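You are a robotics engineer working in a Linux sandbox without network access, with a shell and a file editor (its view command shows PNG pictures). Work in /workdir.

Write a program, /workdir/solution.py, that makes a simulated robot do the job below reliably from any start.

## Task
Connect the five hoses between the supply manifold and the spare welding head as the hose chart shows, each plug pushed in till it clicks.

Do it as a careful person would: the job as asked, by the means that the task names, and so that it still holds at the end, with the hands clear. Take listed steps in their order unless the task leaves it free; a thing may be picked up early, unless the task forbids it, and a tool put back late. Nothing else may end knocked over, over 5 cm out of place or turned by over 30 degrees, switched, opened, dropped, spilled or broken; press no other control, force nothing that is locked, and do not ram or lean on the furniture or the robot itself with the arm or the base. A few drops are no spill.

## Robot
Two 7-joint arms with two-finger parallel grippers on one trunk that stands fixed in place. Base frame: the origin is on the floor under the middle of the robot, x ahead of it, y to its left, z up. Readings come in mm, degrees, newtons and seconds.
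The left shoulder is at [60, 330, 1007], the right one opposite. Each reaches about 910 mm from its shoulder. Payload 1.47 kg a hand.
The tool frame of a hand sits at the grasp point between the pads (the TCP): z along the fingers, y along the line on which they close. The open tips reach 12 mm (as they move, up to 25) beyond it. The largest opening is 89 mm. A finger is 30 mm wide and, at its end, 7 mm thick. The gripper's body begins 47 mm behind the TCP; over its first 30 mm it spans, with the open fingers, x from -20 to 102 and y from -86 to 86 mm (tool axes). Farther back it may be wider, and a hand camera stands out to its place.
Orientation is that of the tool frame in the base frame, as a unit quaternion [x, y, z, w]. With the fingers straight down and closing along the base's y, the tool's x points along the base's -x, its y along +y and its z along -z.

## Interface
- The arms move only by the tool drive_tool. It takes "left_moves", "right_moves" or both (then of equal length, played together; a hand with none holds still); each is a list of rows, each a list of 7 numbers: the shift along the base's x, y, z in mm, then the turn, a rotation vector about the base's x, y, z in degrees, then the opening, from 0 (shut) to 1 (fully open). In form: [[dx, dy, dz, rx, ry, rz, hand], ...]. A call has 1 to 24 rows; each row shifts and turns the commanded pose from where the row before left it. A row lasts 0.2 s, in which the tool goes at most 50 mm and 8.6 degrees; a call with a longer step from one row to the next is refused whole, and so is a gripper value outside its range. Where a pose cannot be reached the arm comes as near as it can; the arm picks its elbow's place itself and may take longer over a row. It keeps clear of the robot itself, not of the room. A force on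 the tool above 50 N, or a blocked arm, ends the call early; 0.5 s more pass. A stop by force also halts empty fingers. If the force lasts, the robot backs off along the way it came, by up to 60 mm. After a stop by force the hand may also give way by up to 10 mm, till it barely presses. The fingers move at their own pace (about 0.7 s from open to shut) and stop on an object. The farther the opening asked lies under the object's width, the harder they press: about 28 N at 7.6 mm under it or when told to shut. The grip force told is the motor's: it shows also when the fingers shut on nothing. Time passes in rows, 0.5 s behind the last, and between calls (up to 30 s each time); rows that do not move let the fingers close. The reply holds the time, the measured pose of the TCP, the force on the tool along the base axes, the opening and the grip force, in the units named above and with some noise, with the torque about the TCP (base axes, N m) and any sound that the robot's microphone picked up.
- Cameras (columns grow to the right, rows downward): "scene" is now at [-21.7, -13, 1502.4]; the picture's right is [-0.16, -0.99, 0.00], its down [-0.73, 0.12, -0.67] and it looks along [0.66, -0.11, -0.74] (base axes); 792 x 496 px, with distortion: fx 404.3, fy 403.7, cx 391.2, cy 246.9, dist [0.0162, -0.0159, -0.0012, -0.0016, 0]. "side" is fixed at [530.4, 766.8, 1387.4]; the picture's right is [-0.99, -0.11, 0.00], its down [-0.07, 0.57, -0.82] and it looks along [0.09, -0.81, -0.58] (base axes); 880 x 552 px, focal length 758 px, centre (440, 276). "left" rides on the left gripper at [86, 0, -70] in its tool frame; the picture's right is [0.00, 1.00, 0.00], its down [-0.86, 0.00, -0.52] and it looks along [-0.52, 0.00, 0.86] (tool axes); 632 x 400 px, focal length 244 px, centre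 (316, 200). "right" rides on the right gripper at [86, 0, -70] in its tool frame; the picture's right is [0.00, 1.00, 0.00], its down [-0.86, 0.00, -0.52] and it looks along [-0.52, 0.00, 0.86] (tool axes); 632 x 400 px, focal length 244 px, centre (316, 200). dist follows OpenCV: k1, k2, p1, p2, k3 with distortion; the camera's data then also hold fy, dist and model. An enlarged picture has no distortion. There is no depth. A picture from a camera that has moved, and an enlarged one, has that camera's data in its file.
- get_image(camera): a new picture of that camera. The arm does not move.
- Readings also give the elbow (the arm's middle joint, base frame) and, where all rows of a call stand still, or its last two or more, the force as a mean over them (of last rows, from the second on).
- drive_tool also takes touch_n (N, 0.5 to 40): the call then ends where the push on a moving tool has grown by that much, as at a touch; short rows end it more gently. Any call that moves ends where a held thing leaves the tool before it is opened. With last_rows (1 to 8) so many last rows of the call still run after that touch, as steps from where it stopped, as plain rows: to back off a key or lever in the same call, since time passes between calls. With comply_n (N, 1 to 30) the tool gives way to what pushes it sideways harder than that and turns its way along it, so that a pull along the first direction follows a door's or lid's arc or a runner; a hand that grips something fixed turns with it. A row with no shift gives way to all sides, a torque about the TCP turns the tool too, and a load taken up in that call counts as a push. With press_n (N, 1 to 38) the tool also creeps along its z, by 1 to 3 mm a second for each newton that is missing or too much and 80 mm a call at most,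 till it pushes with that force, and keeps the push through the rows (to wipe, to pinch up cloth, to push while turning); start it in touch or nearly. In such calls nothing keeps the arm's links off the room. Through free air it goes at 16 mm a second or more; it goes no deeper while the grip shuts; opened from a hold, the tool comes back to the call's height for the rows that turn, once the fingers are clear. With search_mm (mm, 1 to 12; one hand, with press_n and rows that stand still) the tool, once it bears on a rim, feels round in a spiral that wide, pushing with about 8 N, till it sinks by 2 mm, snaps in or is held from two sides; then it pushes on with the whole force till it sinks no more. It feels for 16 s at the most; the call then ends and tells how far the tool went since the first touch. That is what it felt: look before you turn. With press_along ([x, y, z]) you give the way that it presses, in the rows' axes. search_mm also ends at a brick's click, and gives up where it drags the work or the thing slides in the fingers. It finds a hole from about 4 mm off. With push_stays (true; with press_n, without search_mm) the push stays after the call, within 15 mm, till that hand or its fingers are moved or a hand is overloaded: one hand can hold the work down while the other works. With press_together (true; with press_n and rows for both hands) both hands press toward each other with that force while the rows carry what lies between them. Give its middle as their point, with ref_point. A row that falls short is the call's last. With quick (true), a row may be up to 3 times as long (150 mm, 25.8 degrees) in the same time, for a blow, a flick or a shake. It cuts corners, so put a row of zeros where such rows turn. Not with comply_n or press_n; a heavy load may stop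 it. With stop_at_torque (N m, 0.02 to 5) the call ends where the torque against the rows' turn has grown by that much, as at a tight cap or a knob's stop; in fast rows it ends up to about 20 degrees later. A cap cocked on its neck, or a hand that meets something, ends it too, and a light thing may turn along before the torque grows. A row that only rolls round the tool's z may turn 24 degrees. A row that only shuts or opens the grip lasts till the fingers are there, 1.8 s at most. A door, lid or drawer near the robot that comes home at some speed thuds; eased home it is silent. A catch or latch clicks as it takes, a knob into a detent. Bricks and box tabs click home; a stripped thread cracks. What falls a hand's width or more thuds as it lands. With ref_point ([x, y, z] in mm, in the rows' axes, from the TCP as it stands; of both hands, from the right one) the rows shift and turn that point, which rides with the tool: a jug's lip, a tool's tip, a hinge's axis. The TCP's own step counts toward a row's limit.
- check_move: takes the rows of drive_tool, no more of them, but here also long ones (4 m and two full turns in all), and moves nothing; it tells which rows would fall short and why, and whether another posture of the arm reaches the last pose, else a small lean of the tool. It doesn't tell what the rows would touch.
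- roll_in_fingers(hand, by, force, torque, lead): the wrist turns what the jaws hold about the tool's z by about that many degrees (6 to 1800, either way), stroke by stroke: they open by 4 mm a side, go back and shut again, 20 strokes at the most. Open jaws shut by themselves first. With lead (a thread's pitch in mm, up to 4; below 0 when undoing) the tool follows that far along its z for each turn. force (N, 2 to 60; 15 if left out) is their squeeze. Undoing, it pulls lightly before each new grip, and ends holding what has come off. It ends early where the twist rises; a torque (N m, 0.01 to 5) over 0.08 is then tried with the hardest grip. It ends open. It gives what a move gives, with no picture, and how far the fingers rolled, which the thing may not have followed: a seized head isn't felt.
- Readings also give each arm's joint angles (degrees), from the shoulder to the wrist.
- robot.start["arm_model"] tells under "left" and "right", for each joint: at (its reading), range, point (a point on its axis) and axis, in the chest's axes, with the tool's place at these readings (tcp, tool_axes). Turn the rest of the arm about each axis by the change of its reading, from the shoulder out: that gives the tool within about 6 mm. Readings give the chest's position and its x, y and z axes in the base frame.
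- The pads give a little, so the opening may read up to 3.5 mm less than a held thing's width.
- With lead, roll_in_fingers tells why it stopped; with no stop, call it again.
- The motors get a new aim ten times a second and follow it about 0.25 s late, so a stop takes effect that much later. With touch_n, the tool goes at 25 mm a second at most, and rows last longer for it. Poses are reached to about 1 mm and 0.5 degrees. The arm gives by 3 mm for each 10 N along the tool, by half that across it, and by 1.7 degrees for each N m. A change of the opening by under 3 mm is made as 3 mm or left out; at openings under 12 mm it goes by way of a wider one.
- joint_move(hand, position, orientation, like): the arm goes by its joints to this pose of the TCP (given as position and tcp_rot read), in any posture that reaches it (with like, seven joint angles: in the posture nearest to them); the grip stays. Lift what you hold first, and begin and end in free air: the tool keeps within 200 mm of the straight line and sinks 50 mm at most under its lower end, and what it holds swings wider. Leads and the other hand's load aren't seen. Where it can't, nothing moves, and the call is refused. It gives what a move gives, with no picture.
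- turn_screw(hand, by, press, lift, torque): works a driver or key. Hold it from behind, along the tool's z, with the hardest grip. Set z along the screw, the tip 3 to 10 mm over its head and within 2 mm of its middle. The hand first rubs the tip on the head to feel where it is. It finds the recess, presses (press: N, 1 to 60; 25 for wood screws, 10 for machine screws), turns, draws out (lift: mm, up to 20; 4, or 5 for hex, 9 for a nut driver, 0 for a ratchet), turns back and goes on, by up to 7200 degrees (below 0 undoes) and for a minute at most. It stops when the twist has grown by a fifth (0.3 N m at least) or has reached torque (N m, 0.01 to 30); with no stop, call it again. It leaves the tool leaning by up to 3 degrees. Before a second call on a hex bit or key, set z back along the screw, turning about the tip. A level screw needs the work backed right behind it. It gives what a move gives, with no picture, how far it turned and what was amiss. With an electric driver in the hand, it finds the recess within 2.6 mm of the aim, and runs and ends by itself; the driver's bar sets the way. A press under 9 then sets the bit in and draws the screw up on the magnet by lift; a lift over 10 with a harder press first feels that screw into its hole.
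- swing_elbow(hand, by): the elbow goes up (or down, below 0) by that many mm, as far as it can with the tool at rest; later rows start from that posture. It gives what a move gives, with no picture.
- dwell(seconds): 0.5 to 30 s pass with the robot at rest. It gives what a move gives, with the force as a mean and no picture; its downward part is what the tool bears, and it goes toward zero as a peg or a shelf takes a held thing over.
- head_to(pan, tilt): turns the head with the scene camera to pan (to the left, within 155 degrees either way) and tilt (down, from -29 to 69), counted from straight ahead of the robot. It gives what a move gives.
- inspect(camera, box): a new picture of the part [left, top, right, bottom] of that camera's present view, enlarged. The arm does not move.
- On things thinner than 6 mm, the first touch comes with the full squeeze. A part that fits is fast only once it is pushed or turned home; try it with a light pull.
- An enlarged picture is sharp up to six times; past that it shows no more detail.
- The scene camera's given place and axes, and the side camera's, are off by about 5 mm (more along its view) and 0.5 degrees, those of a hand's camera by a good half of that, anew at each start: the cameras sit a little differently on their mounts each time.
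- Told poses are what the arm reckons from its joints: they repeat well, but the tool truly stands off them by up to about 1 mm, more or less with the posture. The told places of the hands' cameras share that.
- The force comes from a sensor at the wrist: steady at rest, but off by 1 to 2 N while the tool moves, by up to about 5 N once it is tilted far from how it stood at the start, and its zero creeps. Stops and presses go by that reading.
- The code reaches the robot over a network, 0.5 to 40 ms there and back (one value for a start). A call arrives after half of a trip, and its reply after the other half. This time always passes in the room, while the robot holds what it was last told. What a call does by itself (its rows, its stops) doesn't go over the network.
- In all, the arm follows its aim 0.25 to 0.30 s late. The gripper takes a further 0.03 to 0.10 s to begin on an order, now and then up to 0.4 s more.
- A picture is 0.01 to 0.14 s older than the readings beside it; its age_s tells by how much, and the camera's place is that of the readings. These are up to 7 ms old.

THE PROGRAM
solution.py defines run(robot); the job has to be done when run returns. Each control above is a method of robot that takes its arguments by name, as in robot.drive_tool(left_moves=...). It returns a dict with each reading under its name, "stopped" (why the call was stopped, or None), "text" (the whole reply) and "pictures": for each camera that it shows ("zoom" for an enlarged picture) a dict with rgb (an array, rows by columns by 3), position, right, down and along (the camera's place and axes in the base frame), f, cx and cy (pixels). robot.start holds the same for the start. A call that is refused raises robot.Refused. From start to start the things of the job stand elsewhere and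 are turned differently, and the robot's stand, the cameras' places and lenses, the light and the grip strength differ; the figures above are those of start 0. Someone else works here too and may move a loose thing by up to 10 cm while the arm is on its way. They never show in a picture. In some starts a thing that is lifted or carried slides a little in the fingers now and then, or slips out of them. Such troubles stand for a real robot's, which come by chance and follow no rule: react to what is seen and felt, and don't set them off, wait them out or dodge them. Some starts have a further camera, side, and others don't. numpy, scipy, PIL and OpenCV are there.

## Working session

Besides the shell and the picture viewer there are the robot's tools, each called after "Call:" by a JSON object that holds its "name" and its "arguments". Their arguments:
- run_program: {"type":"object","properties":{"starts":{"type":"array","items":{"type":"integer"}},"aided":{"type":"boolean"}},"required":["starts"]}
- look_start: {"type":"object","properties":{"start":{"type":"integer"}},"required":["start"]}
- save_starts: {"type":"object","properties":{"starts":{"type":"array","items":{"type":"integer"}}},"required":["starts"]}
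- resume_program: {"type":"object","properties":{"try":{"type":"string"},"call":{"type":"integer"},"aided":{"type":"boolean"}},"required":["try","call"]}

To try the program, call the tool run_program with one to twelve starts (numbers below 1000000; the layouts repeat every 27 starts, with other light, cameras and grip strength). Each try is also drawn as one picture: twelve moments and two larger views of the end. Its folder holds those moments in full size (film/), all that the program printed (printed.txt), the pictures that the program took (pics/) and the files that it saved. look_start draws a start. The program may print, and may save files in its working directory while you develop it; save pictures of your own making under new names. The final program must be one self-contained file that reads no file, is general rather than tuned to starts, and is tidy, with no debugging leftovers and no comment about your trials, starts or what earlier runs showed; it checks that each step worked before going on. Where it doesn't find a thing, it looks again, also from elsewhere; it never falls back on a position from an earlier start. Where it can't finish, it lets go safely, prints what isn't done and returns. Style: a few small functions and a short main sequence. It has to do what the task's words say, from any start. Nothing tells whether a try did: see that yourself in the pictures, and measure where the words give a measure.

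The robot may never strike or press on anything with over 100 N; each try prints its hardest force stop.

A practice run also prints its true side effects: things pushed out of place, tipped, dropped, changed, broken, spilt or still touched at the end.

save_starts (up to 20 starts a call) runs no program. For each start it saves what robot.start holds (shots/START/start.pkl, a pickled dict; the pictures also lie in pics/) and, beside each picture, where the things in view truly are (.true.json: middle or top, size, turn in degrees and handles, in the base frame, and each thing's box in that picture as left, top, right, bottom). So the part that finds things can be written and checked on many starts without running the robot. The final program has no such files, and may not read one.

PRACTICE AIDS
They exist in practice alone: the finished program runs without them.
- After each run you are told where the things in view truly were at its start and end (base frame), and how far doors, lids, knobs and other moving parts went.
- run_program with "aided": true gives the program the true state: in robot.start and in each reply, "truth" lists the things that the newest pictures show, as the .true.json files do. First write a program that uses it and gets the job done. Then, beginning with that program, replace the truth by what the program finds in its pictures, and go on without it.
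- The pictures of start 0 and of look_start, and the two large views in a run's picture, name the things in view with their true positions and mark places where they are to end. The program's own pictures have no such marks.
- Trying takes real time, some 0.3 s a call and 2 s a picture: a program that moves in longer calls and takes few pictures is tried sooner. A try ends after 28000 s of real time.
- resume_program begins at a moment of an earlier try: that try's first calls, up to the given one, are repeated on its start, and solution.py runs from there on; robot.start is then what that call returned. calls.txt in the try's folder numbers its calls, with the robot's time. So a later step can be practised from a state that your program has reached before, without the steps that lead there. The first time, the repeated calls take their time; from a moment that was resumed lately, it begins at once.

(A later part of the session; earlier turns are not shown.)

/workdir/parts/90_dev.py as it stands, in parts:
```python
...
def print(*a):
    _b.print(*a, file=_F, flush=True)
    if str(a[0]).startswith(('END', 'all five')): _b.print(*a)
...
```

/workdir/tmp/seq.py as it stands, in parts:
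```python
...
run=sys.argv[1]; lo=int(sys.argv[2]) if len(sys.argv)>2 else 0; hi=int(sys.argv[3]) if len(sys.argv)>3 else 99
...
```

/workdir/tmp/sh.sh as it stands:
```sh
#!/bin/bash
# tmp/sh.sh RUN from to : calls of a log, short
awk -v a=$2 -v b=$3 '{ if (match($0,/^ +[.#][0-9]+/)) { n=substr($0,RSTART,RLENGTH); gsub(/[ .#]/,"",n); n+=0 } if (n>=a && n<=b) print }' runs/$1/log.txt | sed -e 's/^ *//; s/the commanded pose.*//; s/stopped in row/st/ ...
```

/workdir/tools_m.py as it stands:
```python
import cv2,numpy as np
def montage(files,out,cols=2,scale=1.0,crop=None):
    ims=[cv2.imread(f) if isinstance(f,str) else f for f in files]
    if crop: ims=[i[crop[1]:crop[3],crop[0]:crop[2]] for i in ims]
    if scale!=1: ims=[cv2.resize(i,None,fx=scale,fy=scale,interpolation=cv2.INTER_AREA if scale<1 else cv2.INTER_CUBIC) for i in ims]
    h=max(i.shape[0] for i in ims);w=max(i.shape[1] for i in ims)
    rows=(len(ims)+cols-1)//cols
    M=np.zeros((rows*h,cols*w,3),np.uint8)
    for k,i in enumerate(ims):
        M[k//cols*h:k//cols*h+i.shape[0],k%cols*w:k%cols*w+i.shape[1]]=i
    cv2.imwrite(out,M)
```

```bash
cd /workdir && ls runs/028_start19/film runs/028_start21/film | tr '\n' ' '; python3 - <<'E'
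import sys;sys.path.insert(0,'/workdir')
from tools_m import montage
import glob,cv2
f=[sorted(glob.glob('/workdir/runs/028_start%d/film/*'%s))[k] for s in (1,19,21) for k in (2,3)]
print(cv2.imread(f[0]).shape)
montage(f,'/workdir/tmp/a.png',cols=2,scale=2.2,crop=(130,60,530,290))
E
tmp/sh.sh 028_start1 26 36 | cut -c1-150; tmp/sh.sh 028_start1 53 55 | cut -c1-190
```

```text
runs/028_start19/film: 00_0s.png 01_34s.png 02_83s.png 03_121s.png 04_178s.png 05_267s.png 06_376s.png 07_525s.png 08_731s.png 09_860s.png 10_1006s.png 11_1162s.png  runs/028_start21/film: 00_0s.png 01_31s.png 02_61s.png 03_125s.png 04_193s.png 05_246s.png 06_352s.png 07_438s.png 08_605s.png 09_831s.png 10_923s.png 11_1038s.png (400, 640, 3)
.26 inspect scene p10 
#26 t32 buried_hoses -> set() 
#26 t32 best_spot -> Spot(5 blue left->plug [647. 131.] az-75 tilt12 Plug([648. 126. 747.] yaw-75 pitch0 1.05)) 
.27 t36 l n12 d[ 266.5 -349.6 -113.8] -> [607.3,131.3,886.2] F[0.2,0.7,0.4] gap88.8 
.28 get_image left p11 
#28 t36 confirm_spot -> Spot(4 blue left->plug [644. 135.] az-75 tilt12 Plug([644.8 130.5 747. ] yaw-75 pitch0 1.05)) 
.29 t39 l n12 d[-69.4 11.8 -3.6] -> [537.5,143.6,882] F[0.5,0.4,-0.4] gap88.8 
.30 inspect left p12 
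.31 t40 l n3 d[97. 25.4 0.6] -> [634.2,168.7,883.2] F[0.2,-0.2,0.1] gap88.8 
.32 inspect left p13 
#32 t40 fit_sleeve -> Plug([645.8 128.3 745.7] yaw-73.6 pitch0.7 0.65) ERR [ 1.5 0.6 -1.3] tilt 90
.33 t42 l n1 d[ 8.8 -30.9 -13.2] -> [643,137.7,870.2] F[0.3,0.2,0.1] gap24.8 
.34 t44 l n3 d[ 0. 0.1 -57.6] T7 -> [643.5,137.8,812.6] F[0.2,0.2,0.3] gap24.8 
.35 t50 l n24 d[ -0.5 0. -49.4] T4 -> [643.8,138.1,768.1] F[-0.1,0.3,1.1] gap24.3 ['st 23 (left hand): TOUCH; 
.36 t50 l n1 d[0. 0. 0.] -> [643.8,138.2,768.1] F[0.4,0.8,0.3] gap14.1 
.53 inspect scene p14 
.54 inspect scene p15 
#54 t126 buried_hoses -> {'green'} 
#54 t126 best_spot -> Spot(0.7 blue left->plug [633. 375.] az45 tilt12 Plug([636. 378. 747.] yaw45 pitch0 1.05)) 
.55 t129 l n8 d[ 253.5 -106.4 -113.3] -> [594.1,375.3,887.2] F[0.5,0.5,0.1] gap88.8 
```

View /workdir/tmp/a.png

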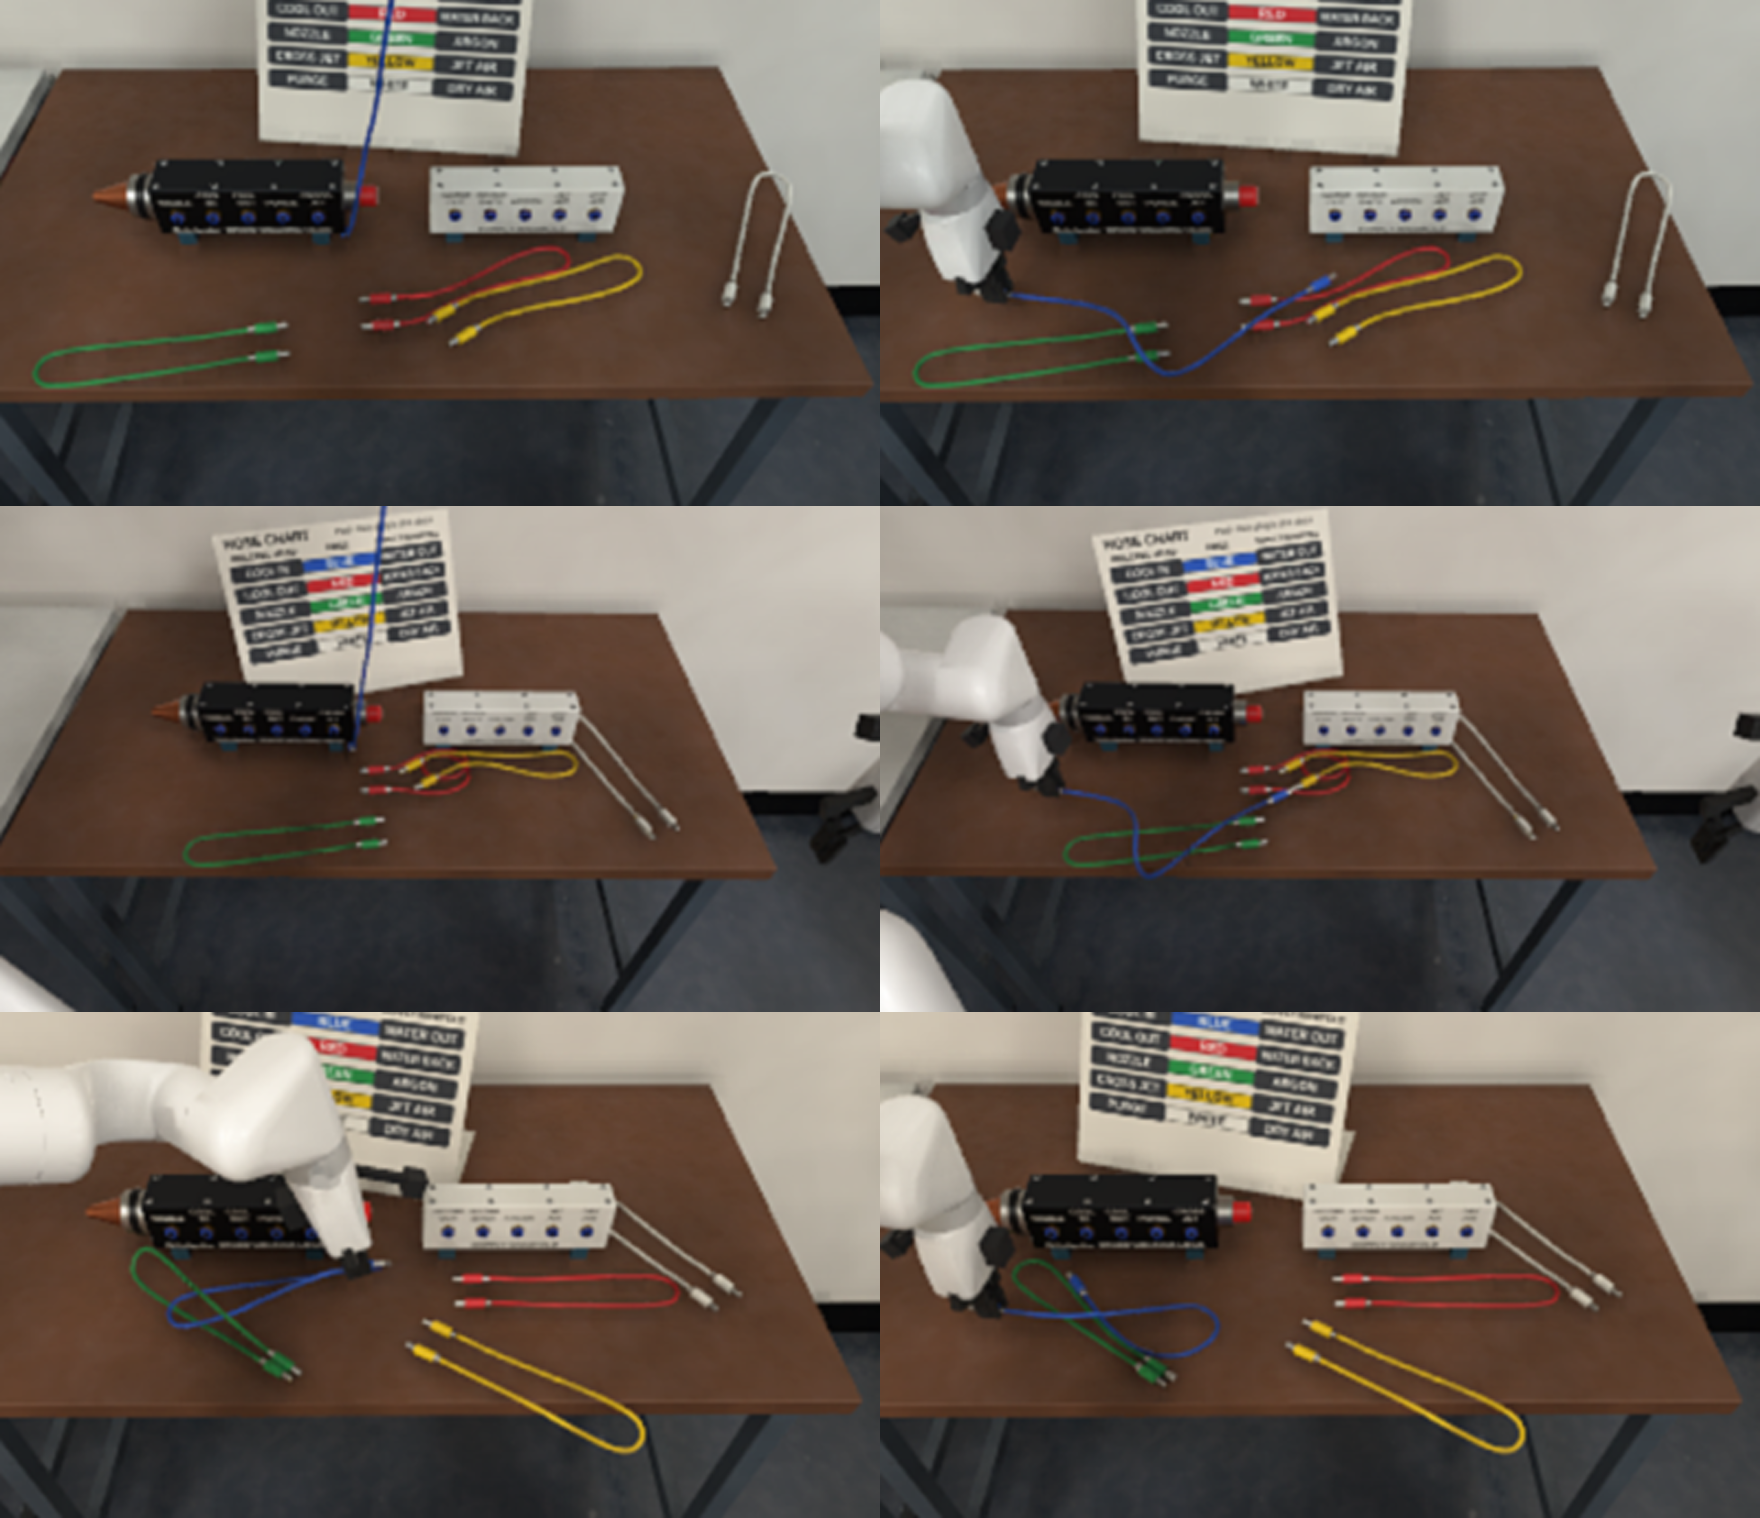

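```bash
cd /workdir && python3 - <<'E'
import subprocess,cv2,numpy as np
ims=[]
for r,i in (('21',3),('13',3),('0',3),('7',5),('19',3)):
    subprocess.run(['python3','tmp/seq.py','028_start'+r,str(i),str(i+2),'2'])
    ims.append(cv2.imread('tmp/a.png'))
cv2.imwrite('tmp/a.png',cv2.resize(np.vstack(ims),None,fx=.9,fy=.9,interpolation=cv2.INTER_AREA))
E
```

```text
(no output)
```

View /workdir/tmp/a.png

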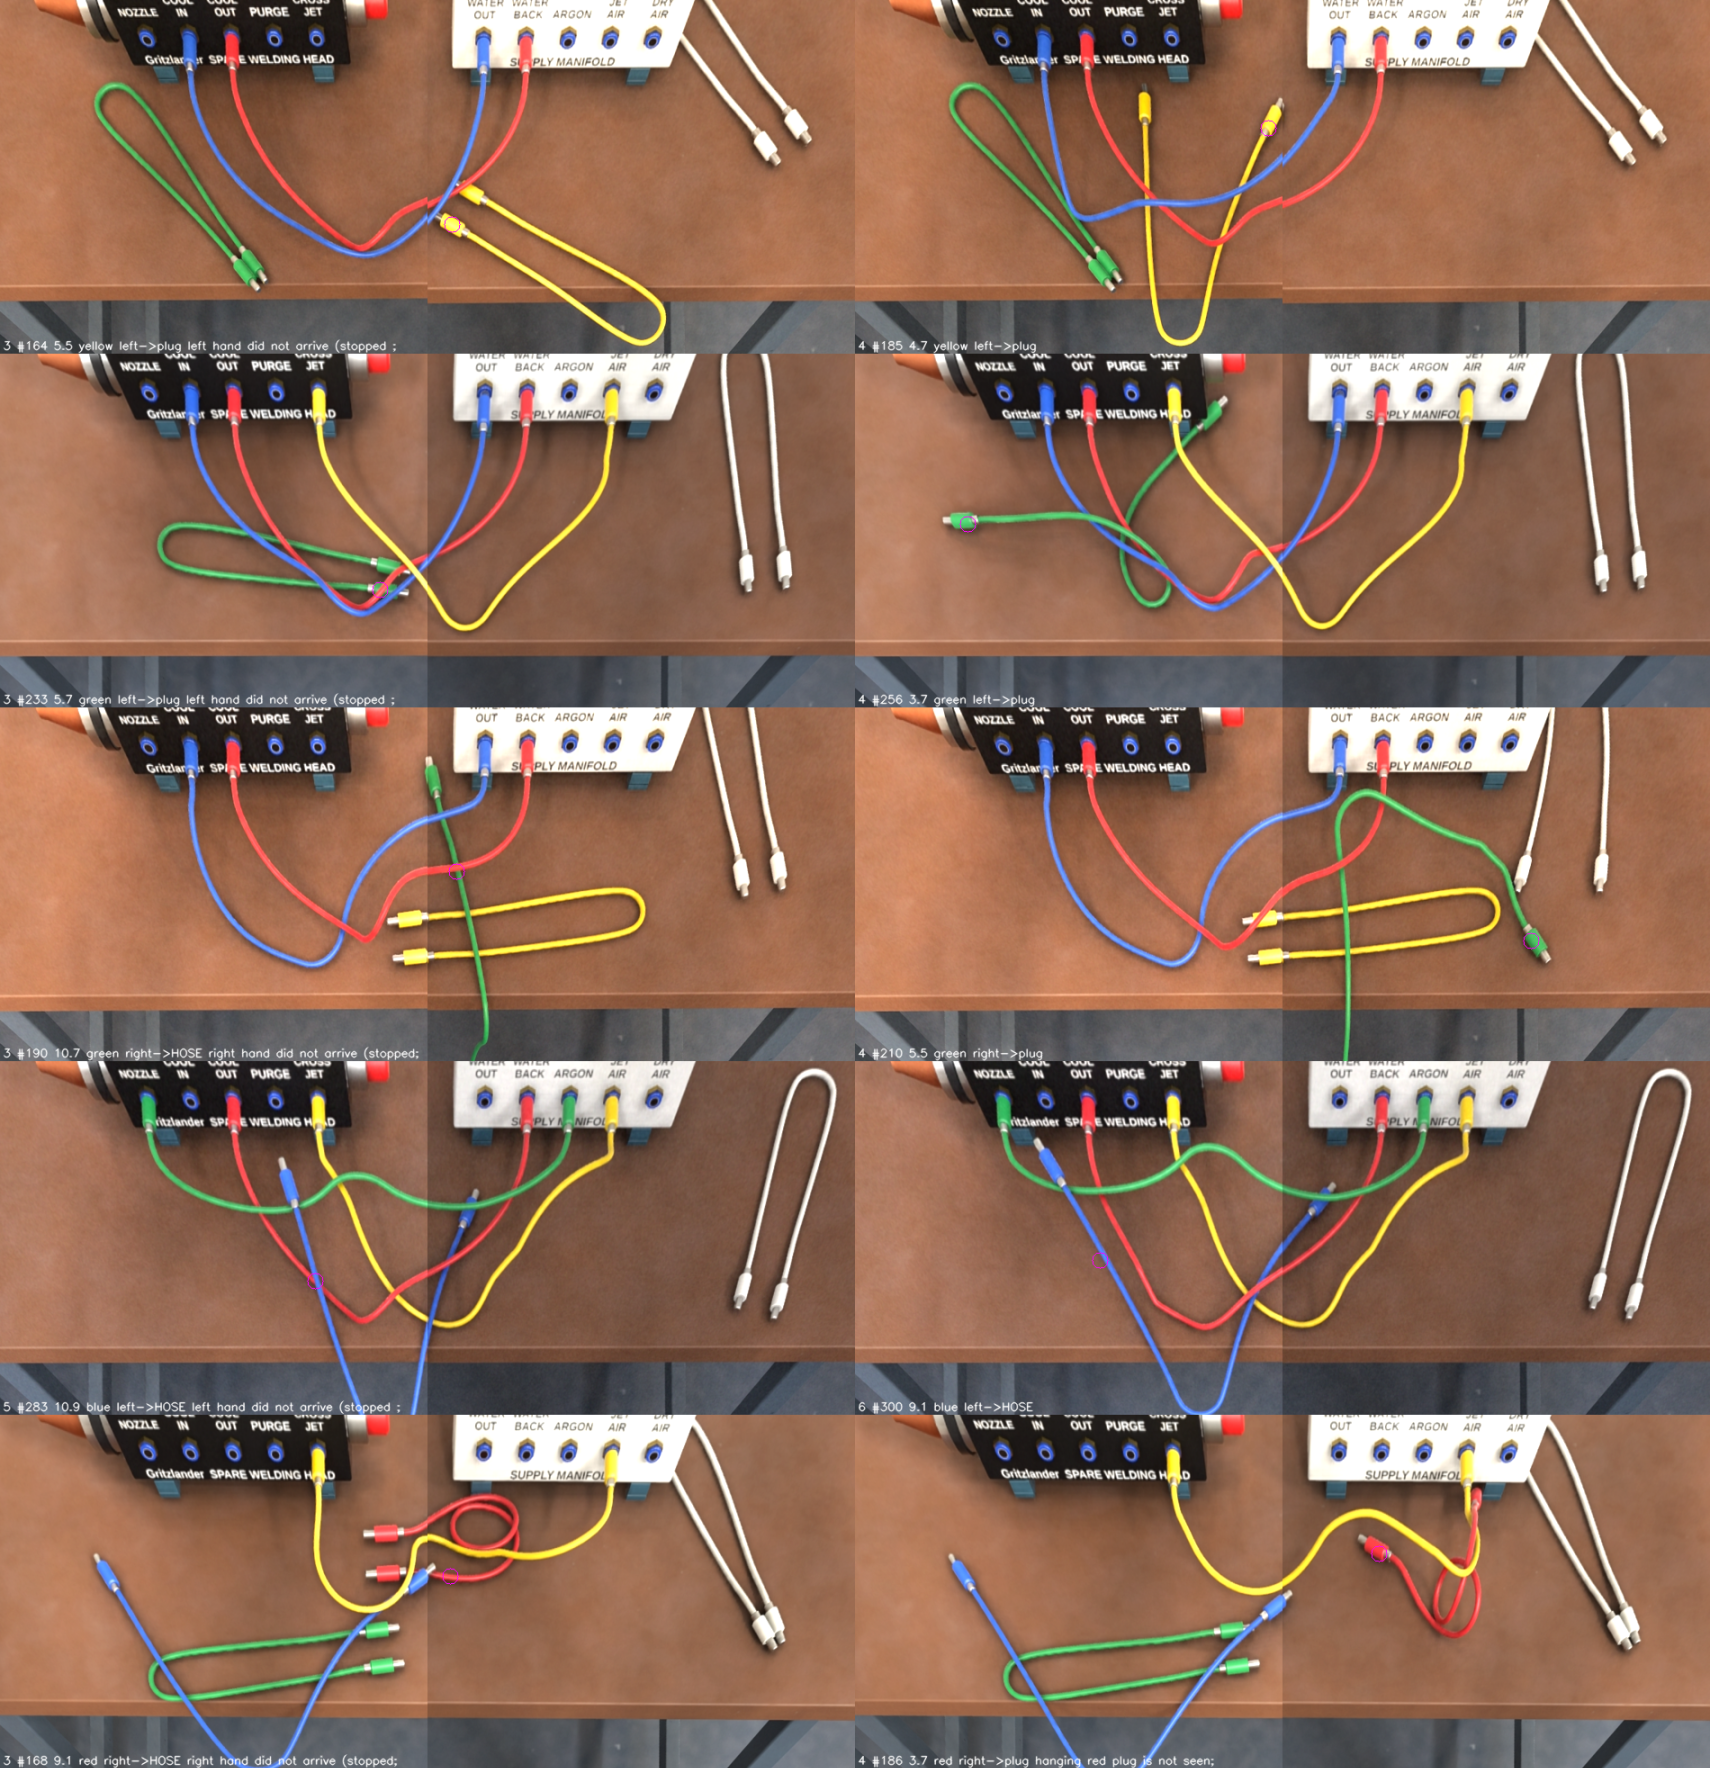

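```bash
cd /workdir && python3 - <<'E'
import subprocess,cv2,numpy as np
ims=[]
for r,i,j in (('17',2,4),('17',4,6),('17',8,10),('2',3,5),('2',5,7)):
    subprocess.run(['python3','tmp/seq.py','028_start'+r,str(i),str(j),'2'])
    ims.append(cv2.imread('tmp/a.png'))
cv2.imwrite('tmp/a.png',cv2.resize(np.vstack(ims),None,fx=.8,fy=.8,interpolation=cv2.INTER_AREA))
E
tmp/sh.sh 028_start17 251 262 | cut -c1-170;  tmp/sh.sh 028_start2 215 228 | cut -c1-170
```

```text
.251 inspect scene p56 
#251 t700 buried_hoses -> set() 
#251 t700 best_spot -> Spot(8.7 green left->HOSE [574. 122.] az82 tilt0 None) 
.252 t705 l n11 d[ 194.2 -358.8 -113.8] -> [535,122,887.5] F[0.5,-0.6,-0.3] gap88.3 
.253 get_image left p57 
#253 t705 confirm_spot -> Spot(12.1 green left->HOSE [568. 130.] az82 tilt0 None) 
.254 t708 l n13 d[ 33. 8. -17.5] -> [567.4,130,870.2] F[0.4,0.1,0] gap25.3 
.255 t711 l n4 d[ 0.6 0. -60.2] T7 -> [567.3,130.1,809.5] F[0.4,0.3,0.1] gap25.3 
.256 t714 l n24 d[ 0.7 -0.1 -48.9] T4 -> [569.4,130.1,771.2] F[0.1,0.6,0.8] gap25.3 ['st 14 (left hand): TOUCH; 
setback: something lies under the left hand
.257 t715 l n1 d[0. 0. 0.] -> [569.6,130.1,771.3] F[0.2,0.6,0.7] gap25.3 
.258 t719 l n10 d[-0.1 -0.1 90. ] T7 -> [568.8,129.3,861.5] F[0.5,0.3,-0.2] gap25.3 
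.259 t720 l n2 d[ 0. 0. 38.5] -> [569,129.5,899.1] F[0.5,0.3,-0.2] gap25.3 
.260 t723 l n12 d[-229. 350.5 100.9] -> [339.4,479.8,1000.2] F[0.4,0.3,-0.1] gap89 
.261 t724 r n1 d[0.1 0.1 0.5] -> [339.1,-479.9,1000.5] F[0,0.1,-0.1] gap89 
.262 inspect scene p58 
.215 inspect scene p49 [('w',[459,-72,7],90),('w',[586,-239,7],90)]
#215 t593 buried_hoses -> set() 
#215 t593 best_spot -> Spot(5 green left->plug [630. 271.] az38 tilt12 Plug([634. 274. 747.] yaw37.5 pitch0 0.72)) 
.216 t596 l n9 d[ 251.3 -208.9 -113.9] -> [591.2,271.1,885.9] F[-0.4,-0.4,-0.7] gap88.7 
.217 get_image left p50 [('w',[459,-72,7],90),('w',[586,-239,7],90)]
#217 t596 confirm_spot -> Spot(7 green left->plug [631. 268.] az45 tilt12 Plug([634.3 271.2 747. ] yaw45 pitch0 0.72)) 
.218 t599 l n7 d[-55.8 42.6 -3.3] -> [535.1,314.5,883.2] F[0.1,-0.4,-0.5] gap88.7 
.219 inspect left p51 [('w',[459,-72,7],90),('w',[586,-239,7],90)]
.220 t600 l n3 d[ 71. -71.5 -0.6] -> [606.3,243.3,881.8] F[-0.7,-0.7,-0.1] gap88.7 
.221 inspect left p52 [('w',[459,-72,7],90),('w',[586,-239,7],90)]
#221 t600 fit_sleeve -> Plug([631.3 270.1 745.5] yaw41.1 pitch-4.8 0.54) ERR [34.8 35.1 -2. ] tilt 89
.222 t602 l n1 d[ 17.5 20.4 -11.8] -> [623.9,263.3,870.3] F[-0.4,-0.1,-0.5] gap24.9 
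.223 t604 l n3 d[ -0.1 0.4 -57.7] T7 -> [623.4,263.6,812.7] F[0,-0.3,0.2] gap24.9 
.224 t610 l n24 d[ 0.4 0.1 -49.5] T4 -> [624.4,263.1,768.5] F[-0.9,-0.4,2.6] gap24.9 ['st 23 (left hand): TOUCH; 
.225 t611 l n1 d[0. 0. 0.] -> [622.9,263.9,767.4] F[-0.7,-0.9,0.7] gap9.7 
setback: the fingers closed to 9.7 mm instead of on the green plug
.226 t612 l n1 d[0. 0. 0.] -> [623.9,263.9,767.5] F[-1.1,-0.1,-0.4] gap24.9 
.227 t616 l n10 d[-14.3 -12.4 88. ] T7 -> [609.1,251.8,854.9] F[-0.6,-0.2,-1.1] gap24.9 
.228 t617 l n2 d[ 0. 0. 45.1] -> [609.3,251.3,901] F[-0.3,0,-0.6] gap24.9 
```

View /workdir/tmp/a.png

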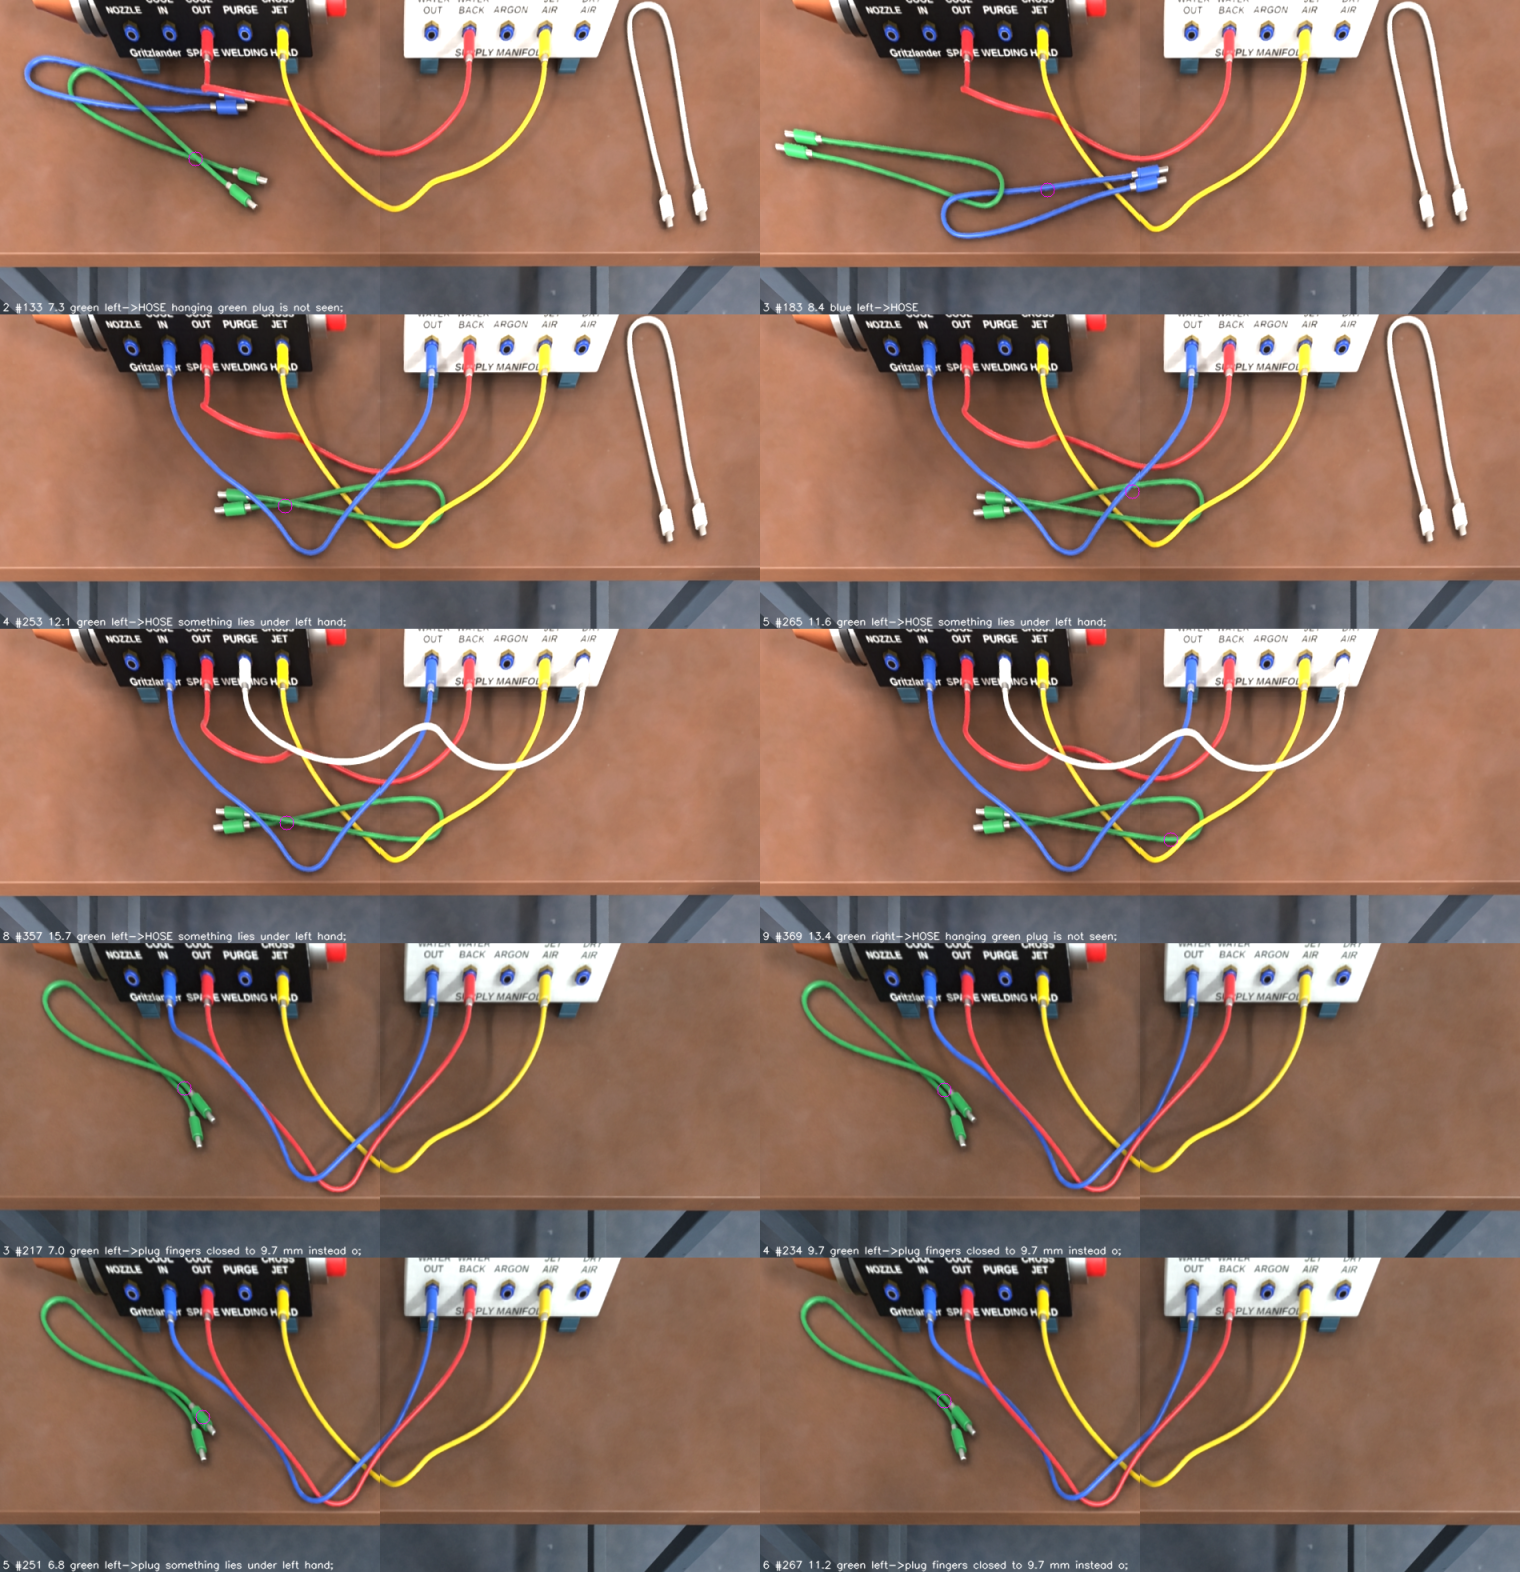

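```bash
cd /workdir && cat tmp/ik.py | head -60; cat tmp/t4.py; W=170 tmp/sh.sh 028_start21 68 84 q | grep -v '^#'
```

```text
import sys;sys.path.insert(0,'/workdir/tmp')
from off import *
import pickle
M=pickle.load(open('/workdir/shots/0/start.pkl','rb'))['arm_model']
def fk(h,q,all=False):
    m=M[h];R=np.eye(3);t=np.zeros(3);P=[]
    for a,p,ax,qq in zip(m['at'],m['point'],m['axis'],q):
        P.append(R@p+t+1007*Z)
        r=turn(unit(np.array(ax)),qq-a).as_matrix();p=np.array(p)
        t=t+R@(p-r@p);R=R@r
    pos=R@m['tcp']+t+1007*Z;rot=Rotation.from_matrix(R@np.array(m['tool_axes']).T)
    return (pos,rot,np.array(P)) if all else (pos,rot)
def ik(h,pos,rot,q0,w=0.05):
    lo,hi=np.array(M[h]['range']).T
    q0=np.clip(q0,lo+1e-3,hi-1e-3)
    def f(q):
        p,r=fk(h,q);return np.r_[p-pos,3*(r*rot.inv()).as_rotvec(degrees=True),w*(q-q0)]
    s=least_squares(f,q0,bounds=(lo,hi));return s.x,np.linalg.norm(s.fun[:6])
def follow(h,poses,q,n=12):
    for a,b in zip(poses,poses[1:]):
        a,b=np.array(a,float),np.array(b,float)
        for s in np.linspace(0,1,n+1)[1:]:
            v=a+(b-a)*s;q,e=ik(h,v[:3],tool(*v[3:]),q)
        print('   ',b,q.round().astype(int),'err %.1f'%e,'elbow',fk(h,q,1)[2][3].round(),'wrist',fk(h,q,1)[2][5].round())
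    return q
if __name__=='__main__':
    rest=[340,480,1000,0,0]
    for d in (-90,-70,-110):
      for y in (0,100):
        print('d',d,'y',y)
        hd=heading(d)
        p=np.array([560,y,905.])
        follow('left',[rest,[*(p-200*hd+100*Z),d+180,-45],[*(p-100*hd),d+180,-78],[*p,d+180,-78],[620,220,980,0,12]],np.array(REST_POSTURE,float))
    print('A')
    rest=[340,-480,1000,0,0]
    for az,tilt in ((45,70),(20,70),(0,70),(20,60)):
        follow('right',[rest,[600,-100,770,90,12],[600,-50,1100,az,50],[600,0,1480,az,tilt],[620,-160,1000,0,12]],np.array(REST_POSTURE,float))
import sys;sys.path.insert(0,"/workdir/tmp")
from ik import *
rest=[340,480,1000,0,0]
for c in ([610,-40,950],[650,-110,880],[560,30,1040]):
    c=np.array(c,float);L=[rest]
    for k in (1.25,1):
        for off,t in (([-146,175,253],-11),([0,235,120],-55)):
            L.append([*(c+np.multiply(off,k)-tool(100,t).apply(CAMERA_MOUNT)),100,t])
    L+=[[*(c-105*heading(-80)),100,-78],[*(c-25*heading(-80)),100,-78],[600,220,980,0,12]]
    follow('left',L,np.array(REST_POSTURE,float),6);print()
for p in ([680,0,790,-90,12],[600,430,790,173,12],[600,-100,790,90,12]):
  y=np.clip(p[1]+220*np.sin(np.radians(p[3])),-180,400)
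  follow('left',[rest,p,[610,p[1],870,p[3],12],[610,y,1100,-45,40],[610,40,1470,-45,75],[610,40,1230,-5,75]],np.array(REST_POSTURE,float),6);print()
.68 t168 r n24 d[ 0.2 161.4 172.2] T7 -> [610.5,50.2,1042.5] F[-0.2,0,-0.4] gap14 q[-2,20,39,96,1,37,-26] 
.69 t172 r n8 d[ 0.1 53.8 57.4] T7 -> [609.8,103.5,1100.1] F[0.1,0.1,-0.3] gap14 q[10,19,32,91,-8,32,-3] 
.70 t182 r n24 d[ 0.1 -86.1 221.9] T7 -> [610.4,17.2,1321.3] F[-0.2,0,-0.5] gap14 q[-5,2,35,88,23,33,-28] 
.71 t189 r n16 d[ 0.1 -57.4 148. ] T7 -> [609.7,-40.1,1468.1] F[0,0.2,-0.4] gap14 q[-8,2,32,71,34,38,-35] 
.72 t193 l n15 d[ 103.9 -396.6 214. ] -> [444.5,83.6,1214.6] F[0.5,0.7,-0.3] gap88.5 q[-77,-36,65,79,47,112,103] 
.73 inspect left p19 [('r',[629,-22,1475],153),('r',[619,-70,908],5)]
.74 t195 l n7 d[183.7 65. -84.3] -> [627.9,147.9,1130.3] F[0.2,-0.1,-0.2] gap88.5 q[-123,-27,105,91,81,94,77] 
.75 inspect left p20 [('r',[628,-22,1476],153),('r',[619,-70,909],5)]
.76 t197 l n7 d[-137.5 -141.5 -16.1] -> [491.2,8,1114.3] F[0.6,0.8,0] gap88.5 q[-81,-38,82,85,49,95,108] 
.77 inspect left p21 [('r',[629,-22,1475],153),('r',[619,-70,909],5)]
.78 t199 l n7 d[146.7 49.6 -50.5] -> [637.7,56.1,1064.1] F[0.1,-0.4,-0.3] gap88.5 q[-117,-34,109,94,88,85,77] 
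.79 inspect left p22 [('r',[629,-22,1476],153),('r',[619,-70,909],5)]
.80 t201 l n4 d[ -36.9 -30.9 -126.5] -> [601.2,25.7,938.3] F[0.2,0,0] gap44.8 q[-124,-39,126,116,119,93,42] 
.81 t204 l n9 d[ 14.3 -78.1 -13.4] T7 -> [615.5,-53.1,924.1] F[0.7,-0.1,0.1] gap44.8 q[-122,-44,131,107,125,86,45] 
.82 t206 l n1 d[0. 0. 0.] -> [615.3,-52.9,923.9] F[0.4,-0.2,0.1] gap14 q[-122,-44,131,107,125,86,45] 
.83 t216 l n24 d[-13.6 134.4 30.4] T7 -> [601.2,81.7,955.6] F[0.1,0.4,-0.5] gap13.6 q[-133,-55,112,67,74,112,41] 
.83 t216 r n24 d[ -11.8 -35.1 -235. ] T7 -> [597.8,-76.6,1233.6] F[-0.4,0,-0.2] gap14 q[-17,-8,39,100,6,42,-2] 
.84 t226 l n24 d[-13.6 134.4 30.4] T7 -> [587,216,986.7] F[0.3,-0.1,-0.3] gap13.6 q[-94,-48,85,107,51,73,-19] 
.84 t226 r n24 d[ -11.8 -35.1 -235. ] T7 -> [586,-112.7,997.5] F[0,0.2,-0.2] gap14 q[-13,12,41,104,-16,56,33] 
```

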